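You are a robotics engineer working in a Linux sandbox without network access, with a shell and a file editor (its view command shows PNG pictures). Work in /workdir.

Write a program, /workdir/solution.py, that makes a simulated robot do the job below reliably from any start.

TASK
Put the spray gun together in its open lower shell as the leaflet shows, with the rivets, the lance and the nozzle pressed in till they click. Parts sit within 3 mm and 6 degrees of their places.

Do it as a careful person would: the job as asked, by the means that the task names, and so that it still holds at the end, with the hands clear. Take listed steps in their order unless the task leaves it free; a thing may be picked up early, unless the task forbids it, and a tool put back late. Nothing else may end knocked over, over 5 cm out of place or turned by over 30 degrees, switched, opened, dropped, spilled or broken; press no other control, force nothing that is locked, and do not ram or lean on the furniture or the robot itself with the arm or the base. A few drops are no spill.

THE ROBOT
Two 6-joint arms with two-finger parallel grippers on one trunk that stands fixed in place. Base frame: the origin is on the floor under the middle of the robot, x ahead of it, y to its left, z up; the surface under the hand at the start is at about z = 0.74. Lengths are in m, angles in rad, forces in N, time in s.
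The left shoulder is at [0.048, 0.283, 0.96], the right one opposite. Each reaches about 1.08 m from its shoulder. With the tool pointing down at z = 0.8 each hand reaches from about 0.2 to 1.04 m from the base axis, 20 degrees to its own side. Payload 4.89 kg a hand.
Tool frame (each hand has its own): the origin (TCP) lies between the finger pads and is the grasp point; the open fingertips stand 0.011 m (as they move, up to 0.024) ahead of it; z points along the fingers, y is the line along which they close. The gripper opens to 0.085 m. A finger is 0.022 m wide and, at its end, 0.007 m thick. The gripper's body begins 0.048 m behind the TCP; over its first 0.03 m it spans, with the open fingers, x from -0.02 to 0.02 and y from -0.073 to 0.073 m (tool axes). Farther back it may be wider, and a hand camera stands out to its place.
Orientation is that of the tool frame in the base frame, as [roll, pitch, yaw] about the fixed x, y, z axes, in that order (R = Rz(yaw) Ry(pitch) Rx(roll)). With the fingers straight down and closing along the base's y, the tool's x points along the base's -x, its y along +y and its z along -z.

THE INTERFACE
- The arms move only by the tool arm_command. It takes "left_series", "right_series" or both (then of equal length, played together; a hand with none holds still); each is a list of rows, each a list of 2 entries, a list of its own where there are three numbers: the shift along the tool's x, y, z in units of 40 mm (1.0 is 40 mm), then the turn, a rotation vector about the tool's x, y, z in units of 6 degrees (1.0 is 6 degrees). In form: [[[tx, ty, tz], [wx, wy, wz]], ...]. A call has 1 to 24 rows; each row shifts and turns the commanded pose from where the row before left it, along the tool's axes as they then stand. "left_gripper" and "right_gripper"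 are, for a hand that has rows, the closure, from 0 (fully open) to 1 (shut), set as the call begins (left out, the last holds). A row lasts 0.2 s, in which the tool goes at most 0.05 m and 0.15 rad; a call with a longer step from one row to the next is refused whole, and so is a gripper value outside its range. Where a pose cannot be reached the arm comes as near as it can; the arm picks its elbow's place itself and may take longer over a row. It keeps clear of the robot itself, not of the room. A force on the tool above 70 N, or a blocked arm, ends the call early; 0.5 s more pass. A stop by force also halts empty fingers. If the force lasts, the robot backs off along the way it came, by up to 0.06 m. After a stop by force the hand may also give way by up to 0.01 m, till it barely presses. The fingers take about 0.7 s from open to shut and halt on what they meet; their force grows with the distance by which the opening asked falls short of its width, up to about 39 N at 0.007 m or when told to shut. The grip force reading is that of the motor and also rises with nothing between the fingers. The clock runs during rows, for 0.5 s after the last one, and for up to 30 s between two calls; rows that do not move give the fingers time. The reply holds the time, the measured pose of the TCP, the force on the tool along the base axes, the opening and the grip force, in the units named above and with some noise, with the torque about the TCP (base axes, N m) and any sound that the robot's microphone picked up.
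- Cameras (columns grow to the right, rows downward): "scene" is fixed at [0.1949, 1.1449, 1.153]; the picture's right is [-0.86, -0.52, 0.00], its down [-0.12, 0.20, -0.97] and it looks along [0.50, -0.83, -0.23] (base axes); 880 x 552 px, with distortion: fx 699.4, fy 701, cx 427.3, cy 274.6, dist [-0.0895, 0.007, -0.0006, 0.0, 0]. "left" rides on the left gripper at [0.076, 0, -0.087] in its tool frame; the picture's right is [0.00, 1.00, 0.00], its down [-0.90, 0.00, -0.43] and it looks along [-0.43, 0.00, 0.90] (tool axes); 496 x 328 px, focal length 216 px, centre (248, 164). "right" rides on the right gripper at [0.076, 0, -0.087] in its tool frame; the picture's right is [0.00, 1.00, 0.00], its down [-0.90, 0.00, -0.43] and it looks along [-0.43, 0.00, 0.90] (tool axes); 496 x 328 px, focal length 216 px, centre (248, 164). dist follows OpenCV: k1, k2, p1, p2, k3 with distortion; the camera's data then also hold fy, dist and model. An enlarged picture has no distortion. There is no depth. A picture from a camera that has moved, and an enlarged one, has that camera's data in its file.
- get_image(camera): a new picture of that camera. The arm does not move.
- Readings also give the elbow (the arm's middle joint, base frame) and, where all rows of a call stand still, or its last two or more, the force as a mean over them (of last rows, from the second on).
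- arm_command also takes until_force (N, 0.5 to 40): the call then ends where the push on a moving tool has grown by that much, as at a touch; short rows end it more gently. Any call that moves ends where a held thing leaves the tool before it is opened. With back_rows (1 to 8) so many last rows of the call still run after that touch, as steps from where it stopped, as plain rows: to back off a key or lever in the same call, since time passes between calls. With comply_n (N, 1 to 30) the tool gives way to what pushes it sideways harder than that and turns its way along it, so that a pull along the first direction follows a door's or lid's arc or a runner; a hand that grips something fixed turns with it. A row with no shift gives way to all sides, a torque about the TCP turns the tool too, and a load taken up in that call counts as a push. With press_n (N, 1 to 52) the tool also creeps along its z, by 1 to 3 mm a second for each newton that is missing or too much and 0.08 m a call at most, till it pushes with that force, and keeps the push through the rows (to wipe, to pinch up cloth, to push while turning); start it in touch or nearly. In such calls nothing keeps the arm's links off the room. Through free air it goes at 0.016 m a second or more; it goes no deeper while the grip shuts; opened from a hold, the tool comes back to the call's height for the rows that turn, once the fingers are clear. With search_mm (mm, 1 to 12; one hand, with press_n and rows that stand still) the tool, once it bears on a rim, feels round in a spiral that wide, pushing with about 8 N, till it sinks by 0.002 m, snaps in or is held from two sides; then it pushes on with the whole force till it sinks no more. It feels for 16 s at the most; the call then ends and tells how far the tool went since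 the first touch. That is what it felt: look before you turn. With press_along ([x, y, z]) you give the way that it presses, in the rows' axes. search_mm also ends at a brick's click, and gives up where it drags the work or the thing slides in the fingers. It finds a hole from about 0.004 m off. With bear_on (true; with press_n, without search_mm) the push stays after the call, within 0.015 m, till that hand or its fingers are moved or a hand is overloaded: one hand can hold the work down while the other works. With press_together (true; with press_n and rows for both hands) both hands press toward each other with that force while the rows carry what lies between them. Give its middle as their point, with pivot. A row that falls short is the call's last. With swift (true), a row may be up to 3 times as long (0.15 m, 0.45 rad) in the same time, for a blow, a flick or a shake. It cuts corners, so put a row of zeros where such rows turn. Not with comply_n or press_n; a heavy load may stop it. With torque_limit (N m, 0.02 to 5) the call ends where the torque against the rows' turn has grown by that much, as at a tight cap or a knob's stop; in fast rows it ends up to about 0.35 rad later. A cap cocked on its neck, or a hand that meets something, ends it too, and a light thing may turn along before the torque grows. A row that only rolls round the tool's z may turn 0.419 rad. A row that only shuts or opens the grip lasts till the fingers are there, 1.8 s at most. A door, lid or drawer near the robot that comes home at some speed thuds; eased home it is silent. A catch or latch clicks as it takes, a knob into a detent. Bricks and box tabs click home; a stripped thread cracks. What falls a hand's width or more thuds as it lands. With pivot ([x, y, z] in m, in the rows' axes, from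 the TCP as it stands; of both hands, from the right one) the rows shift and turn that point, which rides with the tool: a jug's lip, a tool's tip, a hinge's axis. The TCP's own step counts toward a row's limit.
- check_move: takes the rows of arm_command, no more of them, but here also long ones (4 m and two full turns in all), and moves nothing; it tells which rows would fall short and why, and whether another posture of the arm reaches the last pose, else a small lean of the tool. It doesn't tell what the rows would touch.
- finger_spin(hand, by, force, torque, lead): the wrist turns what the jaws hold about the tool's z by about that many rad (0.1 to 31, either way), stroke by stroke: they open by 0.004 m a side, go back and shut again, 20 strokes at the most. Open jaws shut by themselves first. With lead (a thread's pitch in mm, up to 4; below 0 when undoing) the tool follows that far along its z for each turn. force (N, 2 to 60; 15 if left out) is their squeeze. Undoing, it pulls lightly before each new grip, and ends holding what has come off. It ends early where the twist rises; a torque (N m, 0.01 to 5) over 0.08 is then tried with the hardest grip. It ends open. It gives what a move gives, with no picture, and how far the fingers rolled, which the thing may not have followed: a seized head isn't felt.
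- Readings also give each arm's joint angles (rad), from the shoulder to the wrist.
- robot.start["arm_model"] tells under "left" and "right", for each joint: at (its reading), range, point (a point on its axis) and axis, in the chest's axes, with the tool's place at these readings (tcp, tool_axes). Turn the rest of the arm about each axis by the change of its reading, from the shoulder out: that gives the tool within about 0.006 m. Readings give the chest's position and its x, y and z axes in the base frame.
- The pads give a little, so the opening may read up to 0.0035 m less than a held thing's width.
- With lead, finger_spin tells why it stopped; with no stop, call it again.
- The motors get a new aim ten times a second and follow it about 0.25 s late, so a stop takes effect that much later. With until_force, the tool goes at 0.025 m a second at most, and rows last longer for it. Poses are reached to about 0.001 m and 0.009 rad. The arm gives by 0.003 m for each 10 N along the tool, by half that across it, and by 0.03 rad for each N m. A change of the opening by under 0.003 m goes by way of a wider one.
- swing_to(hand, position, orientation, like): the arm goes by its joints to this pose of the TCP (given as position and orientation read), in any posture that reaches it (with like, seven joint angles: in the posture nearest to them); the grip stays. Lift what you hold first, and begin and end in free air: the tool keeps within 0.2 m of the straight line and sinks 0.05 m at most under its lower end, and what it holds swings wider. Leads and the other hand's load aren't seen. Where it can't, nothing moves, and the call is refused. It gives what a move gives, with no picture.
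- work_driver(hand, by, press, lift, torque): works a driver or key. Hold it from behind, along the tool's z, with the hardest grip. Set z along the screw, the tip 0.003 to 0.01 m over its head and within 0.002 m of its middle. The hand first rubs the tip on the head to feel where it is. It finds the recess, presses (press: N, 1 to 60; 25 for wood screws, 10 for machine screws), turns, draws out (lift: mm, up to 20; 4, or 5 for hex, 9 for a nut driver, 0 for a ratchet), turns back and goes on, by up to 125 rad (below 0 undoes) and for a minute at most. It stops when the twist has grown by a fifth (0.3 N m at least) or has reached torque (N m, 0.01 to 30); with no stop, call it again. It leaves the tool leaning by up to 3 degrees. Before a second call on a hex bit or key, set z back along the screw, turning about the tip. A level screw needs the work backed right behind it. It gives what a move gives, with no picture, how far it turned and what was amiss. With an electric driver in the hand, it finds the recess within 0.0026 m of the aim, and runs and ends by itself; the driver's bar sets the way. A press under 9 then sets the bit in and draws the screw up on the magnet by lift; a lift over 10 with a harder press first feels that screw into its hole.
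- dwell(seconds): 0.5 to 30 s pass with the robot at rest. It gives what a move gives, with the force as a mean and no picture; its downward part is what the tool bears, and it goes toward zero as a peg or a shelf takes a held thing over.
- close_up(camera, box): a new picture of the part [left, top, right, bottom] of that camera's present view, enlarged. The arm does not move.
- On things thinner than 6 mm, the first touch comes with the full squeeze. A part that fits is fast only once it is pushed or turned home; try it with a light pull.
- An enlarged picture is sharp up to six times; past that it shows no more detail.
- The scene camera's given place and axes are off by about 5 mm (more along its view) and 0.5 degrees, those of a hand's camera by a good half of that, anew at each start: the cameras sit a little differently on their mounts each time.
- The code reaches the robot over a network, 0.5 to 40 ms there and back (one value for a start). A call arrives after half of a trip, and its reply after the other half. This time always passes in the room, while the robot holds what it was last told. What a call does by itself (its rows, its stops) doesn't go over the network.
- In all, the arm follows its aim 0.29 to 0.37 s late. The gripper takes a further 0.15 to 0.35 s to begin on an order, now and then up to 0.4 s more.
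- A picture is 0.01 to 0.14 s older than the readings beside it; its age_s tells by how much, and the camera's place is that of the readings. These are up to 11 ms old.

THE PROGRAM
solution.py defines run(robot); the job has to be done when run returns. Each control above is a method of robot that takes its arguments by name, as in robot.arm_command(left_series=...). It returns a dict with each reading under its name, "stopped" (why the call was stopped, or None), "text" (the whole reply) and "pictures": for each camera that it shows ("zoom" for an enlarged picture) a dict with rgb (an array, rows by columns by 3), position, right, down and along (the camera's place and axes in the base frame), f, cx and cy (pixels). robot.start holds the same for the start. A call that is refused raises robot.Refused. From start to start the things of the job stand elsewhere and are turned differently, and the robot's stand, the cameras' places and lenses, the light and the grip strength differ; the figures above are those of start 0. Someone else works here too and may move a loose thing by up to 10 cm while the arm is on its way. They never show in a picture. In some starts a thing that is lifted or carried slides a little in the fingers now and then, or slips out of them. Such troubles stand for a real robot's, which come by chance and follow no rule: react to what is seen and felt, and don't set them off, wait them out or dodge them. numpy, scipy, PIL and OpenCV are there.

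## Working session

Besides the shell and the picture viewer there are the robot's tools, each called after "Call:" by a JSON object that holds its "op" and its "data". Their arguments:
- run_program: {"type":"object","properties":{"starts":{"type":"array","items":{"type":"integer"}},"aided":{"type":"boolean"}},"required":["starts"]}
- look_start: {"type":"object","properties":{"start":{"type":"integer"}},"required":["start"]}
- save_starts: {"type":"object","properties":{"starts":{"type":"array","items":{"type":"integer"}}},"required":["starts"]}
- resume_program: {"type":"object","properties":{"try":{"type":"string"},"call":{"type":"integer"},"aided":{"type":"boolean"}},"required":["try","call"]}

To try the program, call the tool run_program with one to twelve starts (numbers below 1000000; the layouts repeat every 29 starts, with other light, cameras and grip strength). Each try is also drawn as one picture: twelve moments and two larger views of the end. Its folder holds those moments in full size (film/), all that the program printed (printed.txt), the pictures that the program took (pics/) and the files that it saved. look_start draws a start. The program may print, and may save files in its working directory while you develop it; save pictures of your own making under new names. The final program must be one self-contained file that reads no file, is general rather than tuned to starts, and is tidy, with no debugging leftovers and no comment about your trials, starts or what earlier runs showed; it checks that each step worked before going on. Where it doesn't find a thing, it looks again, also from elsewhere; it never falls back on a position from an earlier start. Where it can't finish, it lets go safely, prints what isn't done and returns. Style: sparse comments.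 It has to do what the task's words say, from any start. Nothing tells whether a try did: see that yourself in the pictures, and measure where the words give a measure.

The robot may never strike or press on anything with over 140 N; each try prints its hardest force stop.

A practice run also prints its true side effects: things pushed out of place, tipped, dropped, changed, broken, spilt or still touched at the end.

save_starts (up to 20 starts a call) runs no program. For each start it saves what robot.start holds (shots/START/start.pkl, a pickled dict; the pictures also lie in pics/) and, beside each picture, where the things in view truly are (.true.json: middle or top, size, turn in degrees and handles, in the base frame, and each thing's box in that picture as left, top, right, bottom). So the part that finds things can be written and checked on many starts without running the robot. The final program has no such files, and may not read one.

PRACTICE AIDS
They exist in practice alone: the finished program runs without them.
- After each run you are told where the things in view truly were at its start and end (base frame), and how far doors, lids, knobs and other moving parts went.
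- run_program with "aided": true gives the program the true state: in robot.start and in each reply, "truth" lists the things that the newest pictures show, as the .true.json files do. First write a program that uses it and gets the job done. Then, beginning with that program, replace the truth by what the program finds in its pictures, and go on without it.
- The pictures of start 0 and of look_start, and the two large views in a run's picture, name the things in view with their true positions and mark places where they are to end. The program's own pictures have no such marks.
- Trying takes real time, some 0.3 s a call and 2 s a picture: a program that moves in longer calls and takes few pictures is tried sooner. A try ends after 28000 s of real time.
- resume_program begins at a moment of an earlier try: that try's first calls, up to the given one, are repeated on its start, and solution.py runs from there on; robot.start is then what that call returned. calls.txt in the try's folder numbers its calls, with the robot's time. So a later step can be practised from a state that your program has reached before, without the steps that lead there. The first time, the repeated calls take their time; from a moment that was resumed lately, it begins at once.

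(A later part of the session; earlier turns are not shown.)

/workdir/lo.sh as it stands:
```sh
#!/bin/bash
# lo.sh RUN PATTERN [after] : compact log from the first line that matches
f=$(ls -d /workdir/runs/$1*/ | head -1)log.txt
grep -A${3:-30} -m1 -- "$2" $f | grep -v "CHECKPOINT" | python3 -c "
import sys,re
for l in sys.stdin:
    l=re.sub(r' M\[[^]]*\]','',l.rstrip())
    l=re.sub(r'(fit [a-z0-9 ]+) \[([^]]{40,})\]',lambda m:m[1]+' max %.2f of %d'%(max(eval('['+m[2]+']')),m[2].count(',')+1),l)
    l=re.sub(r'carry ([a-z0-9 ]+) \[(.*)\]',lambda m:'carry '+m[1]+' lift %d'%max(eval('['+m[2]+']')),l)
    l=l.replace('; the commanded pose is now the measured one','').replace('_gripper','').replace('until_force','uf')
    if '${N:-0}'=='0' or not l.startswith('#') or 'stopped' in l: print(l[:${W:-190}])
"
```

Call:
{"op": "run_program", "data": {"starts": [119,123,124,125,126,127,128,129,130,131,132,133], "aided": true}}

```text
start 119: the program ran to its end; ended at 694 s after 446 calls; force stops 0; side effects: none; picture: runs/047_start119/film.png
truly, at the start (base frame, m): lower gun shell middle [0.898, 0.009, 0.754], turned -92.0 degrees; gun valve pipe middle [0.818, 0.294, 0.751], turned 106.0 degrees; gun trigger middle [0.824, 0.259, 0.75], turned -54.0 degrees; trigger lock middle [0.636, 0.326, 0.75], turned -121.0 degrees; top gun shell middle [0.722, -0.269, 0.748], turned -86.0 degrees; push rivet middle [0.93, -0.137, 0.76], turned 180.0 degrees; push rivet middle [0.93, -0.173, 0.76], turned 180.0 degrees; push rivet middle [0.93, -0.209, 0.76], turned 180.0 degrees; push rivet middle [0.93, -0.245, 0.76], turned 180.0 degrees; push rivet middle [0.93, -0.281, 0.76], turned 180.0 degrees; short lance middle [0.667, 0.013, 0.751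], turned -14.0 degrees; lance nozzle middle [0.93, -0.338, 0.773], turned -167.0 degrees
truly, at the end (base frame, m): lower gun shell middle [0.748, 0.047, 0.754], turned 90.0 degrees; gun valve pipe middle [0.771, 0.032, 0.756], turned -33.0 degrees; gun trigger middle [0.75, 0.056, 0.754], turned 91.0 degrees; trigger lock middle [0.812, 0.103, 0.755], turned 91.0 degrees; top gun shell middle [0.748, 0.047, 0.764], turned 91.0 degrees; push rivet middle [0.755, 0.102, 0.762], turned 177.0 degrees; push rivet middle [0.669, 0.066, 0.762], turned 180.0 degrees; push rivet middle [0.823, 0.008, 0.762], turned -180.0 degrees; push rivet middle [0.671, -0.045, 0.762], turned -177.0 degrees; push rivet middle [0.701, -0.023, 0.762], turned 180.0 degrees; short lance middle [0.688, -0.172, 0.756], turned -119.0 degrees; lance nozzle middle [0.689, -0.268, 0.756], turned 139.0 degrees; black lead middle [0.693, -0.436, 0.743]; black plug middle [0.78, -0.415, 0.746], turned -90.0 degrees; red lead middle [0.697, -0.53, 0.743]; black plug middle [0.78, -0.457, 0.746], turned -90.0 degrees
done 676.5 438

start 123: the program ran to its end; ended at 724 s after 472 calls; force stops 0; side effects: none; picture: runs/047_start123/film.png
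truly, at the start (base frame, m): lower gun shell middle [0.838, 0.026, 0.754], turned -85.0 degrees; gun valve pipe middle [0.786, 0.331, 0.751], turned 86.0 degrees; gun trigger middle [0.702, 0.197, 0.75], turned -60.0 degrees; trigger lock middle [0.704, 0.338, 0.75], turned -77.0 degrees; top gun shell middle [0.774, -0.234, 0.748], turned -82.0 degrees; push rivet middle [0.93, -0.137, 0.76], turned 180.0 degrees; push rivet middle [0.93, -0.173, 0.76], turned 180.0 degrees; push rivet middle [0.93, -0.209, 0.76], turned 180.0 degrees; push rivet middle [0.93, -0.245, 0.76], turned 180.0 degrees; push rivet middle [0.93, -0.281, 0.76], turned 180.0 degrees; short lance middle [0.685, 0.033, 0.751], turned 3.0 degrees; lance nozzle middle [0.93, -0.338, 0.773], turned -167.0 degrees; green lead middle [0.701, -0.624, 0.743]; red lead middle [0.697, -0.53, 0.743]; black lead middle [0.693, -0.436, 0.743]
truly, at the end (base frame, m): lower gun shell middle [0.749, 0.049, 0.754], turned 90.0 degrees; gun valve pipe middle [0.772, 0.035, 0.756], turned -34.0 degrees; gun trigger middle [0.751, 0.059, 0.754], turned 90.0 degrees; trigger lock middle [0.813, 0.105, 0.755], turned 91.0 degrees; top gun shell middle [0.749, 0.049, 0.764], turned 90.0 degrees; push rivet middle [0.756, 0.105, 0.762], turned -180.0 degrees; push rivet middle [0.669, 0.07, 0.762], turned -180.0 degrees; push rivet middle [0.823, 0.011, 0.762], turned 179.0 degrees; push rivet middle [0.672, -0.041, 0.762], turned 178.0 degrees; push rivet middle [0.702, -0.02, 0.762], turned -167.0 degrees; short lance middle [0.687, -0.169, 0.756], turned -73.0 degrees; lance nozzle middle [0.687, -0.264, 0.755], turned 87.0 degrees; black lead middle [0.693, -0.436, 0.743]; black plug middle [0.78,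 -0.415, 0.746], turned -90.0 degrees; red lead middle [0.697, -0.53, 0.743]; black plug middle [0.78, -0.457, 0.746], turned -90.0 degrees
the trigger lock slipped; trying again
done 706.1 463

start 124: the program ran to its end; ended at 748 s after 479 calls; force stops 0; side effects: none; picture: runs/047_start124/film.png
truly, at the start (base frame, m): lower gun shell middle [0.848, 0.013, 0.754], turned -90.0 degrees; gun valve pipe middle [0.826, 0.282, 0.751], turned 94.0 degrees; gun trigger middle [0.828, 0.358, 0.75], turned -114.0 degrees; trigger lock middle [0.659, 0.33, 0.75], turned -75.0 degrees; top gun shell middle [0.74, -0.222, 0.748], turned -87.0 degrees; push rivet middle [0.93, -0.137, 0.76], turned 180.0 degrees; push rivet middle [0.93, -0.173, 0.76], turned 180.0 degrees; push rivet middle [0.93, -0.209, 0.76], turned 180.0 degrees; push rivet middle [0.93, -0.245, 0.76], turned 180.0 degrees; push rivet middle [0.93, -0.281, 0.76], turned 180.0 degrees; short lance middle [0.67, 0.003, 0.751], turned 39.0 degrees; lance nozzle middle [0.93, -0.338, 0.773], turned -167.0 degrees; black lead middle [0.693, -0.436, 0.743]; black plug middle [0.78, -0.415, 0.746], turned -90.0 degrees; black plug middle [0.78, -0.457, 0.746], turned -90.0 degrees; red lead middle [0.697, -0.53, 0.743]
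truly, at the end (base frame, m): lower gun shell middle [0.748, 0.048, 0.754], turned 89.0 degrees; gun valve pipe middle [0.771, 0.033, 0.756], turned -35.0 degrees; gun trigger middle [0.75, 0.058, 0.754], turned 90.0 degrees; trigger lock middle [0.813, 0.103, 0.755], turned 89.0 degrees; top gun shell middle [0.748, 0.048, 0.764], turned 89.0 degrees; push rivet middle [0.757, 0.104, 0.762], turned 179.0 degrees; push rivet middle [0.669, 0.07, 0.762], turned 179.0 degrees; push rivet middle [0.822, 0.008, 0.762], turned 178.0 degrees; push rivet middle [0.669, -0.041, 0.762], turned 179.0 degrees; push rivet middle [0.7, -0.02, 0.762], turned 178.0 degrees; short lance middle [0.682, -0.168, 0.756], turned -29.0 degrees; lance nozzle middle [0.68, -0.265, 0.756], turned 117.0 degrees; black lead middle [0.693, -0.436, 0.743]; black plug middle [0.78, -0.415, 0.746], turned -90.0 degrees; red lead middle [0.697, -0.53, 0.743]; black plug middle [0.78, -0.457, 0.746], turned -90.0 degrees
the lance was not gripped; trying again
done 731.1 471

start 125: the program ran to its end; ended at 726 s after 474 calls; force stops 0; side effects: none; picture: runs/047_start125/film.png
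truly, at the start (base frame, m): lower gun shell middle [0.839, 0.044, 0.754], turned -93.0 degrees; gun valve pipe middle [0.723, 0.306, 0.751], turned 106.0 degrees; gun trigger middle [0.668, 0.299, 0.75], turned -72.0 degrees; trigger lock middle [0.829, 0.366, 0.75], turned -77.0 degrees; top gun shell middle [0.734, -0.224, 0.748], turned -112.0 degrees; push rivet middle [0.93, -0.137, 0.76], turned 180.0 degrees; push rivet middle [0.93, -0.173, 0.76], turned 180.0 degrees; push rivet middle [0.93, -0.209, 0.76], turned 180.0 degrees; push rivet middle [0.93, -0.245, 0.76], turned 180.0 degrees; push rivet middle [0.93, -0.281, 0.76], turned 180.0 degrees; short lance middle [0.634, 0.068, 0.751], turned 8.0 degrees; lance nozzle middle [0.93, -0.338, 0.773], turned -167.0 degrees; black lead middle [0.693, -0.436, 0.743]; black plug middle [0.78, -0.415, 0.746], turned -90.0 degrees; black plug middle [0.78, -0.457, 0.746], turned -90.0 degrees; red plug middle [0.784, -0.509, 0.746], turned -90.0 degrees
truly, at the end (base frame, m): lower gun shell middle [0.746, 0.047, 0.754], turned 90.0 degrees; gun valve pipe middle [0.769, 0.033, 0.756], turned -34.0 degrees; gun trigger middle [0.748, 0.056, 0.754], turned 91.0 degrees; trigger lock middle [0.809, 0.103, 0.755], turned 91.0 degrees; top gun shell middle [0.746, 0.047, 0.764], turned 90.0 degrees; push rivet middle [0.753, 0.103, 0.762], turned 179.0 degrees; push rivet middle [0.666, 0.067, 0.762], turned 179.0 degrees; push rivet middle [0.82, 0.009, 0.762], turned 174.0 degrees; push rivet middle [0.669, -0.044, 0.762], turned -180.0 degrees; push rivet middle [0.699, -0.023, 0.762], turned -177.0 degrees; short lance middle [0.685, -0.171, 0.756], turned -15.0 degrees; lance nozzle middle [0.686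, -0.268, 0.756], turned 101.0 degrees; black lead middle [0.693, -0.436, 0.743]; black plug middle [0.78, -0.415, 0.746], turned -90.0 degrees; red lead middle [0.697, -0.53, 0.743]; black plug middle [0.78, -0.457, 0.746], turned -90.0 degrees
done 708.5 466

start 126: the program ran to its end; ended at 165 s after 119 calls; force stops 0; side effects: none; picture: runs/047_start126/film.png
truly, at the start (base frame, m): lower gun shell middle [0.869, 0.046, 0.754], turned -106.0 degrees; gun valve pipe middle [0.808, 0.35, 0.751], turned 99.0 degrees; gun trigger middle [0.824, 0.202, 0.75], turned -89.0 degrees; trigger lock middle [0.822, 0.295, 0.75], turned -100.0 degrees; top gun shell middle [0.799, -0.24, 0.748], turned -92.0 degrees; push rivet middle [0.93, -0.137, 0.76], turned 180.0 degrees; push rivet middle [0.93, -0.173, 0.76], turned 180.0 degrees; push rivet middle [0.93, -0.209, 0.76], turned 180.0 degrees; push rivet middle [0.93, -0.245, 0.76], turned 180.0 degrees; push rivet middle [0.93, -0.281, 0.76], turned 180.0 degrees; short lance middle [0.634, -0.057, 0.751], turned 21.0 degrees; lance nozzle middle [0.93, -0.338, 0.773], turned -167.0 degrees; black lead middle [0.693, -0.436, 0.743]
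truly, at the end (base frame, m): lower gun shell middle [0.869, 0.05, 0.754], turned -80.0 degrees; gun valve pipe middle [0.894, 0.34, 0.751], turned 104.0 degrees; gun trigger middle [0.824, 0.202, 0.75], turned -89.0 degrees; trigger lock middle [0.822, 0.295, 0.75], turned -100.0 degrees; top gun shell middle [0.799, -0.24, 0.748], turned -92.0 degrees; push rivet middle [0.93, -0.137, 0.76], turned 180.0 degrees; push rivet middle [0.93, -0.173, 0.76], turned 180.0 degrees; push rivet middle [0.93, -0.209, 0.76], turned 180.0 degrees; push rivet middle [0.93, -0.245, 0.76], turned 180.0 degrees; push rivet middle [0.93, -0.281, 0.76], turned 180.0 degrees; short lance middle [0.634, -0.057, 0.751], turned 21.0 degrees; lance nozzle middle [0.93, -0.338, 0.773], turned -167.0 degrees; black lead middle [0.693, -0.436, 0.743]; black plug middle [0.78, -0.415, 0.746], turned -90.0 degrees; red lead middle [0.697, -0.53, 0.743]; black plug middle [0.78, -0.457, 0.746], turned -90.0 degrees
the valve pipe was not gripped; trying again
the valve pipe cannot be gripped as it lies; trying again
the valve pipe cannot be gripped as it lies; trying again
the valve pipe cannot be gripped as it lies; trying again
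the valve pipe cannot be gripped as it lies; trying again
the valve pipe cannot be gripped as it lies; trying again
the valve pipe cannot be gripped as it lies; trying again
the valve pipe cannot be gripped as it lies; trying again
trouble 2 fitting the valve pipe Trouble('too much went wrong')

start 127: the program ran to its end; ended at 833 s after 522 calls; force stops 0; side effects: none; picture: runs/047_start127/film.png
truly, at the start (base frame, m): lower gun shell middle [0.864, 0.039, 0.754], turned -92.0 degrees; gun valve pipe middle [0.747, 0.341, 0.751], turned 114.0 degrees; gun trigger middle [0.677, 0.258, 0.75], turned -68.0 degrees; trigger lock middle [0.779, 0.341, 0.75], turned -59.0 degrees; top gun shell middle [0.751, -0.249, 0.748], turned -77.0 degrees; push rivet middle [0.93, -0.137, 0.76], turned 180.0 degrees; push rivet middle [0.93, -0.173, 0.76], turned 180.0 degrees; push rivet middle [0.93, -0.209, 0.76], turned 180.0 degrees; push rivet middle [0.93, -0.245, 0.76], turned 180.0 degrees; push rivet middle [0.93, -0.281, 0.76], turned 180.0 degrees; short lance middle [0.692, 0.057, 0.751], turned 15.0 degrees; lance nozzle middle [0.93, -0.338, 0.773], turned -167.0 degrees; black lead middle [0.693, -0.436, 0.743]; black plug middle [0.78, -0.415, 0.746], turned -90.0 degrees; black plug middle [0.78, -0.457, 0.746], turned -90.0 degrees; red plug middle [0.784, -0.509, 0.746], turned -90.0 degrees
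truly, at the end (base frame, m): lower gun shell middle [0.751, 0.05, 0.754], turned 90.0 degrees; gun valve pipe middle [0.774, 0.035, 0.756], turned -34.0 degrees; gun trigger middle [0.753, 0.059, 0.754], turned 90.0 degrees; trigger lock middle [0.815, 0.105, 0.755], turned 90.0 degrees; top gun shell middle [0.751, 0.05, 0.764], turned 90.0 degrees; push rivet middle [0.759, 0.106, 0.762], turned 179.0 degrees; push rivet middle [0.672, 0.07, 0.762], turned 160.0 degrees; push rivet middle [0.825, 0.011, 0.762], turned 179.0 degrees; push rivet middle [0.673, -0.041, 0.762], turned 180.0 degrees; push rivet middle [0.703, -0.02, 0.762], turned 179.0 degrees; short lance middle [0.688, -0.168, 0.756], turned -146.0 degrees; lance nozzle middle [0.688, -0.264, 0.756], turned 124.0 degrees; black lead middle [0.693, -0.436, 0.743]; black plug middle [0.78, -0.415, 0.746], turned -90.0 degrees; red lead middle [0.697, -0.53, 0.743]; black plug middle [0.78, -0.457, 0.746], turned -90.0 degrees
the lance was not gripped; trying again
done 815.6 514

start 128: the program ran to its end; ended at 731 s after 464 calls; force stops 0; side effects: none; picture: runs/047_start128/film.png
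truly, at the start (base frame, m): lower gun shell middle [0.848, 0.027, 0.754], turned -87.0 degrees; gun valve pipe middle [0.789, 0.314, 0.751], turned 129.0 degrees; gun trigger middle [0.78, 0.309, 0.75], turned -111.0 degrees; trigger lock middle [0.699, 0.381, 0.75], turned -65.0 degrees; top gun shell middle [0.758, -0.239, 0.748], turned -97.0 degrees; push rivet middle [0.93, -0.137, 0.76], turned 180.0 degrees; push rivet middle [0.93, -0.173, 0.76], turned 180.0 degrees; push rivet middle [0.93, -0.209, 0.76], turned 180.0 degrees; push rivet middle [0.93, -0.245, 0.76], turned 180.0 degrees; push rivet middle [0.93, -0.281, 0.76], turned 180.0 degrees; short lance middle [0.665, 0.001, 0.751], turned 29.0 degrees; lance nozzle middle [0.93, -0.338, 0.773], turned -167.0 degrees; black plug middle [0.78, -0.415, 0.746], turned -90.0 degrees; black lead middle [0.693, -0.436, 0.743]; black plug middle [0.78, -0.457, 0.746], turned -90.0 degrees; red plug middle [0.784, -0.509, 0.746], turned -90.0 degrees
truly, at the end (base frame, m): lower gun shell middle [0.746, 0.047, 0.754], turned 90.0 degrees; gun valve pipe middle [0.769, 0.033, 0.756], turned -34.0 degrees; gun trigger middle [0.748, 0.056, 0.754], turned 91.0 degrees; trigger lock middle [0.81, 0.102, 0.755], turned 91.0 degrees; top gun shell middle [0.746, 0.047, 0.764], turned 90.0 degrees; push rivet middle [0.753, 0.103, 0.762], turned 180.0 degrees; push rivet middle [0.667, 0.067, 0.762], turned 179.0 degrees; push rivet middle [0.82, 0.008, 0.762], turned 179.0 degrees; push rivet middle [0.669, -0.044, 0.762], turned 178.0 degrees; push rivet middle [0.699, -0.023, 0.762], turned 178.0 degrees; short lance middle [0.684, -0.171, 0.756], turned -163.0 degrees; lance nozzle middle [0.685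, -0.267, 0.756], turned 112.0 degrees; black lead middle [0.693, -0.436, 0.743]; black plug middle [0.78, -0.415, 0.746], turned -90.0 degrees; red lead middle [0.697, -0.53, 0.743]; black plug middle [0.78, -0.457, 0.746], turned -90.0 degrees
the lance was not gripped; trying again
done 712.2 455

start 129: the program ran to its end; ended at 768 s after 496 calls; force stops 0; side effects: none; picture: runs/047_start129/film.png
truly, at the start (base frame, m): lower gun shell middle [0.838, 0.022, 0.754], turned -83.0 degrees; gun valve pipe middle [0.759, 0.326, 0.751], turned 102.0 degrees; gun trigger middle [0.747, 0.277, 0.75], turned -83.0 degrees; trigger lock middle [0.796, 0.405, 0.75], turned -121.0 degrees; top gun shell middle [0.758, -0.267, 0.748], turned -81.0 degrees; push rivet middle [0.93, -0.137, 0.76], turned 180.0 degrees; push rivet middle [0.93, -0.173, 0.76], turned 180.0 degrees; push rivet middle [0.93, -0.209, 0.76], turned 180.0 degrees; push rivet middle [0.93, -0.245, 0.76], turned 180.0 degrees; push rivet middle [0.93, -0.281, 0.76], turned 180.0 degrees; short lance middle [0.647, 0.027, 0.751], turned 25.0 degrees; lance nozzle middle [0.93, -0.338, 0.773], turned -167.0 degrees; black lead middle [0.693, -0.436, 0.743]; black plug middle [0.78, -0.415, 0.746], turned -90.0 degrees; black plug middle [0.78, -0.457, 0.746], turned -90.0 degrees; red lead middle [0.697, -0.53, 0.743]
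truly, at the end (base frame, m): lower gun shell middle [0.746, 0.051, 0.754], turned 91.0 degrees; gun valve pipe middle [0.769, 0.037, 0.756], turned -33.0 degrees; gun trigger middle [0.748, 0.06, 0.754], turned 91.0 degrees; trigger lock middle [0.81, 0.107, 0.755], turned 92.0 degrees; top gun shell middle [0.746, 0.051, 0.764], turned 91.0 degrees; push rivet middle [0.753, 0.107, 0.762], turned -179.0 degrees; push rivet middle [0.667, 0.07, 0.762], turned 179.0 degrees; push rivet middle [0.821, 0.013, 0.762], turned 178.0 degrees; push rivet middle [0.67, -0.041, 0.762], turned 179.0 degrees; push rivet middle [0.7, -0.019, 0.762], turned 148.0 degrees; short lance middle [0.686, -0.168, 0.756], turned -53.0 degrees; lance nozzle middle [0.687, -0.263, 0.755], turned 15.0 degrees; black lead middle [0.693, -0.436, 0.743]; black plug middle [0.78, -0.415, 0.746], turned -90.0 degrees; red lead middle [0.697, -0.53, 0.743]; black plug middle [0.78, -0.457, 0.746], turned -90.0 degrees
the lance was not gripped; trying again
done 750.5 488

start 130: the program ran to its end; ended at 717 s after 455 calls; force stops 0; side effects: none; picture: runs/047_start130/film.png
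truly, at the start (base frame, m): lower gun shell middle [0.892, 0.019, 0.754], turned -78.0 degrees; gun valve pipe middle [0.731, 0.297, 0.751], turned 99.0 degrees; gun trigger middle [0.671, 0.151, 0.75], turned -96.0 degrees; trigger lock middle [0.667, 0.26, 0.75], turned -72.0 degrees; top gun shell middle [0.748, -0.258, 0.748], turned -94.0 degrees; push rivet middle [0.93, -0.137, 0.76], turned 180.0 degrees; push rivet middle [0.93, -0.173, 0.76], turned 180.0 degrees; push rivet middle [0.93, -0.209, 0.76], turned 180.0 degrees; push rivet middle [0.93, -0.245, 0.76], turned 180.0 degrees; push rivet middle [0.93, -0.281, 0.76], turned 180.0 degrees; short lance middle [0.704, 0.0, 0.751], turned 9.0 degrees; lance nozzle middle [0.93, -0.338, 0.773], turned -167.0 degrees; black lead middle [0.693, -0.436, 0.743]; black plug middle [0.78, -0.415, 0.746], turned -90.0 degrees; black plug middle [0.78, -0.457, 0.746], turned -90.0 degrees; red lead middle [0.697, -0.53, 0.743]
truly, at the end (base frame, m): lower gun shell middle [0.75, 0.048, 0.754], turned 90.0 degrees; gun valve pipe middle [0.773, 0.034, 0.756], turned -34.0 degrees; gun trigger middle [0.752, 0.058, 0.754], turned 91.0 degrees; trigger lock middle [0.814, 0.104, 0.755], turned 91.0 degrees; top gun shell middle [0.75, 0.048, 0.764], turned 90.0 degrees; push rivet middle [0.757, 0.104, 0.762], turned -177.0 degrees; push rivet middle [0.671, 0.068, 0.762], turned 180.0 degrees; push rivet middle [0.825, 0.01, 0.762], turned 180.0 degrees; push rivet middle [0.673, -0.043, 0.762], turned 179.0 degrees; push rivet middle [0.703, -0.021, 0.762], turned 179.0 degrees; short lance middle [0.689, -0.17, 0.756], turned -22.0 degrees; lance nozzle middle [0.689, -0.265, 0.755], turned 136.0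 degrees; black lead middle [0.693, -0.436, 0.743]; black plug middle [0.78, -0.415, 0.746], turned -90.0 degrees; red lead middle [0.697, -0.53, 0.743]; black plug middle [0.78, -0.457, 0.746], turned -90.0 degrees
done 697.1 445

start 131: the program ran to its end; ended at 736 s after 459 calls; force stops 0; side effects: none; picture: runs/047_start131/film.png
truly, at the start (base frame, m): lower gun shell middle [0.873, 0.019, 0.754], turned -100.0 degrees; gun valve pipe middle [0.76, 0.304, 0.751], turned 118.0 degrees; gun trigger middle [0.673, 0.248, 0.75], turned -90.0 degrees; trigger lock middle [0.746, 0.338, 0.75], turned -112.0 degrees; top gun shell middle [0.747, -0.242, 0.748], turned -98.0 degrees; push rivet middle [0.93, -0.137, 0.76], turned 180.0 degrees; push rivet middle [0.93, -0.173, 0.76], turned 180.0 degrees; push rivet middle [0.93, -0.209, 0.76], turned 180.0 degrees; push rivet middle [0.93, -0.245, 0.76], turned 180.0 degrees; push rivet middle [0.93, -0.281, 0.76], turned 180.0 degrees; short lance middle [0.648, 0.01, 0.751], turned 33.0 degrees; lance nozzle middle [0.93, -0.338, 0.773], turned -167.0 degrees; black lead middle [0.693, -0.436, 0.743]; black plug middle [0.78, -0.415, 0.746], turned -90.0 degrees; black plug middle [0.78, -0.457, 0.746], turned -90.0 degrees; red lead middle [0.697, -0.53, 0.743]
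truly, at the end (base frame, m): lower gun shell middle [0.748, 0.048, 0.754], turned 90.0 degrees; gun valve pipe middle [0.771, 0.034, 0.756], turned -34.0 degrees; gun trigger middle [0.75, 0.057, 0.754], turned 91.0 degrees; trigger lock middle [0.812, 0.104, 0.755], turned 90.0 degrees; top gun shell middle [0.748, 0.048, 0.764], turned 90.0 degrees; push rivet middle [0.756, 0.104, 0.762], turned 180.0 degrees; push rivet middle [0.669, 0.068, 0.762], turned 179.0 degrees; push rivet middle [0.823, 0.01, 0.762], turned -180.0 degrees; push rivet middle [0.672, -0.043, 0.762], turned -179.0 degrees; push rivet middle [0.702, -0.022, 0.762], turned 179.0 degrees; short lance middle [0.688, -0.17, 0.756], turned -164.0 degrees; lance nozzle middle [0.689, -0.266, 0.755], turned 98.0 degrees; black lead middle [0.693, -0.436, 0.743]; black plug middle [0.78, -0.415, 0.746], turned -90.0 degrees; red lead middle [0.697, -0.53, 0.743]; black plug middle [0.78, -0.457, 0.746], turned -90.0 degrees
done 715.5 449

start 132: the program ran to its end; ended at 666 s after 435 calls; force stops 0; side effects: none; picture: runs/047_start132/film.png
truly, at the start (base frame, m): lower gun shell middle [0.861, 0.042, 0.754], turned -82.0 degrees; gun valve pipe middle [0.719, 0.332, 0.751], turned 113.0 degrees; gun trigger middle [0.739, 0.281, 0.75], turned -49.0 degrees; trigger lock middle [0.829, 0.415, 0.75], turned -91.0 degrees; top gun shell middle [0.755, -0.253, 0.748], turned -91.0 degrees; push rivet middle [0.93, -0.137, 0.76], turned 180.0 degrees; push rivet middle [0.93, -0.173, 0.76], turned 180.0 degrees; push rivet middle [0.93, -0.209, 0.76], turned 180.0 degrees; push rivet middle [0.93, -0.245, 0.76], turned 180.0 degrees; push rivet middle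 [0.93, -0.281, 0.76], turned 180.0 degrees; short lance middle [0.699, 0.049, 0.751], turned 30.0 degrees; lance nozzle middle [0.93, -0.338, 0.773], turned -167.0 degrees; black lead middle [0.693, -0.436, 0.743]; black plug middle [0.78, -0.415, 0.746], turned -90.0 degrees; black plug middle [0.78, -0.457, 0.746], turned -90.0 degrees
truly, at the end (base frame, m): lower gun shell middle [0.747, 0.048, 0.754], turned 90.0 degrees; gun valve pipe middle [0.77, 0.033, 0.756], turned -34.0 degrees; gun trigger middle [0.749, 0.057, 0.754], turned 91.0 degrees; trigger lock middle [0.811, 0.103, 0.755], turned 90.0 degrees; top gun shell middle [0.747, 0.048, 0.764], turned 90.0 degrees; push rivet middle [0.755, 0.104, 0.762], turned 179.0 degrees; push rivet middle [0.668, 0.068, 0.762], turned -178.0 degrees; push rivet middle [0.822, 0.009, 0.762], turned -180.0 degrees; push rivet middle [0.67, -0.043, 0.762], turned -180.0 degrees; push rivet middle [0.7, -0.022, 0.762], turned 179.0 degrees; short lance middle [0.685, -0.17, 0.756], turned -20.0 degrees; lance nozzle middle [0.684, -0.266, 0.756], turned 99.0 degrees; black lead middle [0.693, -0.436, 0.743]; black plug middle [0.78, -0.415, 0.746], turned -90.0 degrees; red lead middle [0.697, -0.53, 0.743]; black plug middle [0.78, -0.457, 0.746], turned -90.0 degrees
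done 648.9 427

start 133: the program ran to its end; ended at 747 s after 485 calls; force stops 0; side effects: none; picture: runs/047_start133/film.png
truly, at the start (base frame, m): lower gun shell middle [0.836, 0.014, 0.754], turned -82.0 degrees; gun valve pipe middle [0.765, 0.346, 0.751], turned 90.0 degrees; gun trigger middle [0.681, 0.166, 0.75], turned -87.0 degrees; trigger lock middle [0.724, 0.355, 0.75], turned -124.0 degrees; top gun shell middle [0.742, -0.263, 0.748], turned -99.0 degrees; push rivet middle [0.93, -0.137, 0.76], turned 180.0 degrees; push rivet middle [0.93, -0.173, 0.76], turned 180.0 degrees; push rivet middle [0.93, -0.209, 0.76], turned 180.0 degrees; push rivet middle [0.93, -0.245, 0.76], turned 180.0 degrees; push rivet middle [0.93, -0.281, 0.76], turned 180.0 degrees; short lance middle [0.666, -0.001, 0.751], turned 32.0 degrees; lance nozzle middle [0.93, -0.338, 0.773], turned -167.0 degrees; black lead middle [0.693, -0.436, 0.743]; black plug middle [0.78, -0.415, 0.746], turned -90.0 degrees; black plug middle [0.78, -0.457, 0.746], turned -90.0 degrees; red lead middle [0.697, -0.53, 0.743]
truly, at the end (base frame, m): lower gun shell middle [0.749, 0.046, 0.754], turned 91.0 degrees; gun valve pipe middle [0.772, 0.032, 0.756], turned -33.0 degrees; gun trigger middle [0.751, 0.056, 0.754], turned 91.0 degrees; trigger lock middle [0.812, 0.102, 0.755], turned 91.0 degrees; top gun shell middle [0.749, 0.046, 0.764], turned 91.0 degrees; push rivet middle [0.756, 0.102, 0.762], turned -174.0 degrees; push rivet middle [0.669, 0.066, 0.762], turned -164.0 degrees; push rivet middle [0.824, 0.008, 0.762], turned 178.0 degrees; push rivet middle [0.672, -0.045, 0.762], turned -180.0 degrees; push rivet middle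 [0.702, -0.024, 0.762], turned -180.0 degrees; short lance middle [0.689, -0.172, 0.756], turned -87.0 degrees; lance nozzle middle [0.69, -0.268, 0.756], turned 73.0 degrees; black lead middle [0.693, -0.436, 0.743]; black plug middle [0.78, -0.415, 0.746], turned -90.0 degrees; red lead middle [0.697, -0.53, 0.743]; black plug middle [0.78, -0.457, 0.746], turned -90.0 degrees
done 729.9 477
```

```bash
cd /workdir; python3 /tmp/st.py 047 | cut -c1-420
```

```text
047_start119 Fmax 15.2 | trigger lock@2.9
047_start123 Fmax 13.7 | MISHAP the trigger lock slipped
047_start124 Fmax 8.4 | MISHAP the lance was not gripped
047_start125 Fmax 8.7 | trigger lock@21.5 ; trigger@21.2
047_start126 Fmax 2.9 | MISHAP the valve pipe was not gripped ; no place aside valve pipe 0 ; no place aside valve pipe 0 ; MISHAP the valve pipe cannot be gripped as it ; no place aside valve pipe 0 ; no place aside valve pipe 0 ; MISHAP the valve pipe cannot be gripped as it ; no place aside valve pipe 0 ; no place aside valve pipe 0 ; MISHAP the valve pipe cannot be gripped as it ; no place aside valve pipe 0 ; no
     rivets 5 off: ['pipe -281,75,11 -176', 'trigger -158,-18,10 -9', 'lock -249,-4,10 -20', 'shell 273,-119,8 -11', 'rivet 195,28,20 -99', 'rivet 230,21,20 -99', 'rivet 266,15,20 -99', 'rivet 301,9,20 -99', 'rivet 337,3,20 -99', 'lance 65,-250,11 101', 'nozzle 393,-7,33 -87']
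047_start127 Fmax 13.7 | rivet 1@24.2 ; rivet 4@24.0 ; MISHAP the lance was not gripped
047_start128 Fmax 13.8 | SLID trigger lock [1.04, -0.05, -1.83, 0.45, -0.09, 0.06] ; MISHAP the lance was not gripped
047_start129 Fmax 12.1 | MISHAP the lance was not gripped
047_start130 Fmax 9.2 | 
047_start131 Fmax 16.2 | 
047_start132 Fmax 8.4 | 
047_start133 Fmax 9.0 | trigger lock@21.2
     rivets 5 off: ['rivet -90,79,22 89']
```

```bash
cd /workdir; for r in 124 127 128 129; do grep -B5 -A12 -m1 'MISHAP the lance' runs/047_start$r/log.txt | grep 'fit lance\|1.0}\|aside' | sed 's/ M\[[^]]*\]//; s/\[[0-9., ]\{40,\}\]/[..]/' | cut -c1-150; echo; done; N=1 W=150 ./lo.sh 047_start126 'MISHAP the valve' 12; cat /tmp/plan.py | head -70
```

```text
#356 t550.0 r n7 {'right_gripper': 1.0} p[699.9, -180.3, 767.7] F[0.9, -0.2, 0.2] w0.0 g32 
   fit lance [0.0, 0.0, -0.05, -0.05, 0.0, 0.0, -0.05, -0.05] [679.12 -160.59 751.84 yaw -44.51 tilt 0.00 -0.00] [0.06, 0.07, 0.0, 0.0, -0.0, 0.03]

#403 t637.4 r n7 {'right_gripper': 1.0} p[620.5, -216.3, 767.0] F[0.0, 0.0, -0.4] w21.8 g38 
   fit lance [..] [617.82 -186.12 751.54 yaw -84.17 tilt 0.00 0.00] [-2.08, -2.64, -0.0, 0.0, -0.0, 5.76]

#169 t235.8 r n7 {'right_gripper': 1.0} p[665.8, 0.5, 767.9] F[0.5, 0.6, 1.4] w21.7 g39 
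   fit lance [..] [664.23 0.17 750.89 yaw -74.06 tilt 0.00 0.00] [0.11, -0.61, -0.0, -0.0, -0.0, 1.8]
   fit lance [..] [685.16 -76.26 750.89 yaw -75.66 tilt 0.00 -0.00] [79.34, 1.01, -0.0, -0.0, 0.0, 0.2]
   aside lance right [680.32 -160.32 750.89 yaw -45.00 tilt 0.00 0.00] [685.16 -76.26 767.74 yaw -75.66 tilt 0.00 0.00] [680.32 -160.32 767.74 yaw -45

#367 t563.2 r n7 {'right_gripper': 1.0} p[647.4, -217.9, 767.7] F[-0.5, -0.4, 0.5] w0.0 g26 
   fit lance [0.0, 0.0, -0.05, -0.05, 0.0, 0.0, -0.05, -0.05] [639.53 -190.43 751.61 yaw -74.65 tilt 0.00 -0.00] [0.0, -0.1, 0.0, 0.0, -0.0, 0.09]

   MISHAP the valve pipe was not gripped
   fit valve pipe max 0.03 of 8 [888.67 282.07 750.83 yaw -95.32 tilt 0.00 -0.00] [5.85, 2.12, 0.0, 0.0, -0.0, 0.44]
   guesses valve pipe [(0.67, '[975.25 285.06 750.83 yaw -92.00 tilt 0.00 0.00]'), (0.51, '[978.75 432.94 750.83 yaw 88.00 tilt 0.00 0.00]'), (0.5, '[
   fit valve pipe [0.38, 0.66, 0.6, 0.6] [978.66 284.40 750.83 yaw -91.38 tilt -0.00 -0.00] [-5.51, 91.42, -0.0, 0.0, 0.0, 4.38]
   no place aside valve pipe 0
   no place aside valve pipe 0
import sys,pickle,time
exec(open('/workdir/dev/lib.py').read())
for f in ('p5_arm','p6_cell','p7_job'): exec(compile(open(f'/workdir/dev/{f}.py').read(),f,'exec'))
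def note(*a):
    if a[0] in ('aside','no place aside'): print('   ',*a[:4])
def fmt(T): return '[%.0f %.0f %.0f yaw %.0f]'%(*(T[:3,3]*1000),heading(T)/DEG)
class Rb:
    Refused=Exception
class Sim(Job):
    def take(s,arm,part,hold): arm.load=part
    def set_down(s,arm,place): arm.load=None
    def measure(s,*a): pass
    def slide_gun(s,goal):
        way=s.sweep(s.gun.T,goal); s.clear_away(way)
        h=s.choose(s.gun,goal); print('    slide',fmt(s.gun.T),'->',fmt(goal),'flaws %.2f %.2f'%(s.flaw(s.left,h,s.gun.T,s.clutter(s.gun)),s.flaw(s.left,h,goal)),[p.name for p in s.in_the_way(way)]); s.gun.T=goal
def make(k):
    r=Rb(); r.start=pickle.load(open(f'/workdir/shots/{k}/start.pkl','rb')); c=Sim(r); P=poses(truth(k))
    for p,n in ((c.gun,'lower'),(c.top,'top'),(c.pipe,'pipe'),(c.trigger,'trigger'),(c.lock,'lock'),(c.lance,'lance')): p.T=P.get(n)
    c.rack.T=shift(.93,-.245,.74)@rz(-90*DEG); c.rack.shape=rack(False); c.nozzle.T=c.rack.T@RACK_NOZZLE
    for part, place in zip(c.rivets, RACK_RIVETS): part.T = pose((c.rack.T @ place)[:3, 3]) @ TIP_DOWN
    return c
def one(k):
    c=make(k); t0=time.time(); print('start',k); out=[]
    for p in (c.pipe,c.lock,c.trigger,c.top):
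        if p.T is None: continue
        c.bring_gun_near(); c.make_ready(p); g=c.gun.T@c.joints[p].seat; h=c.choose(p,g)
        out.append('%s %d %.2f %.2f'%(p.name[-4:],p.holds.index(h),c.flaw(p.arm,h,p.T,c.clutter(p)),c.flaw(p.arm,h,g))); p.seat=c.joints[p].seat
    c.parts.remove(c.top); c.gun.shape=top_shell(32)
    c.turn_gun(); print('   ',' | '.join(out),'lance',fmt(c.lance.T),'t %.0f'%(time.time()-t0))
if __name__=='__main__':
    for k in sys.argv[1:]: one(int(k))
```

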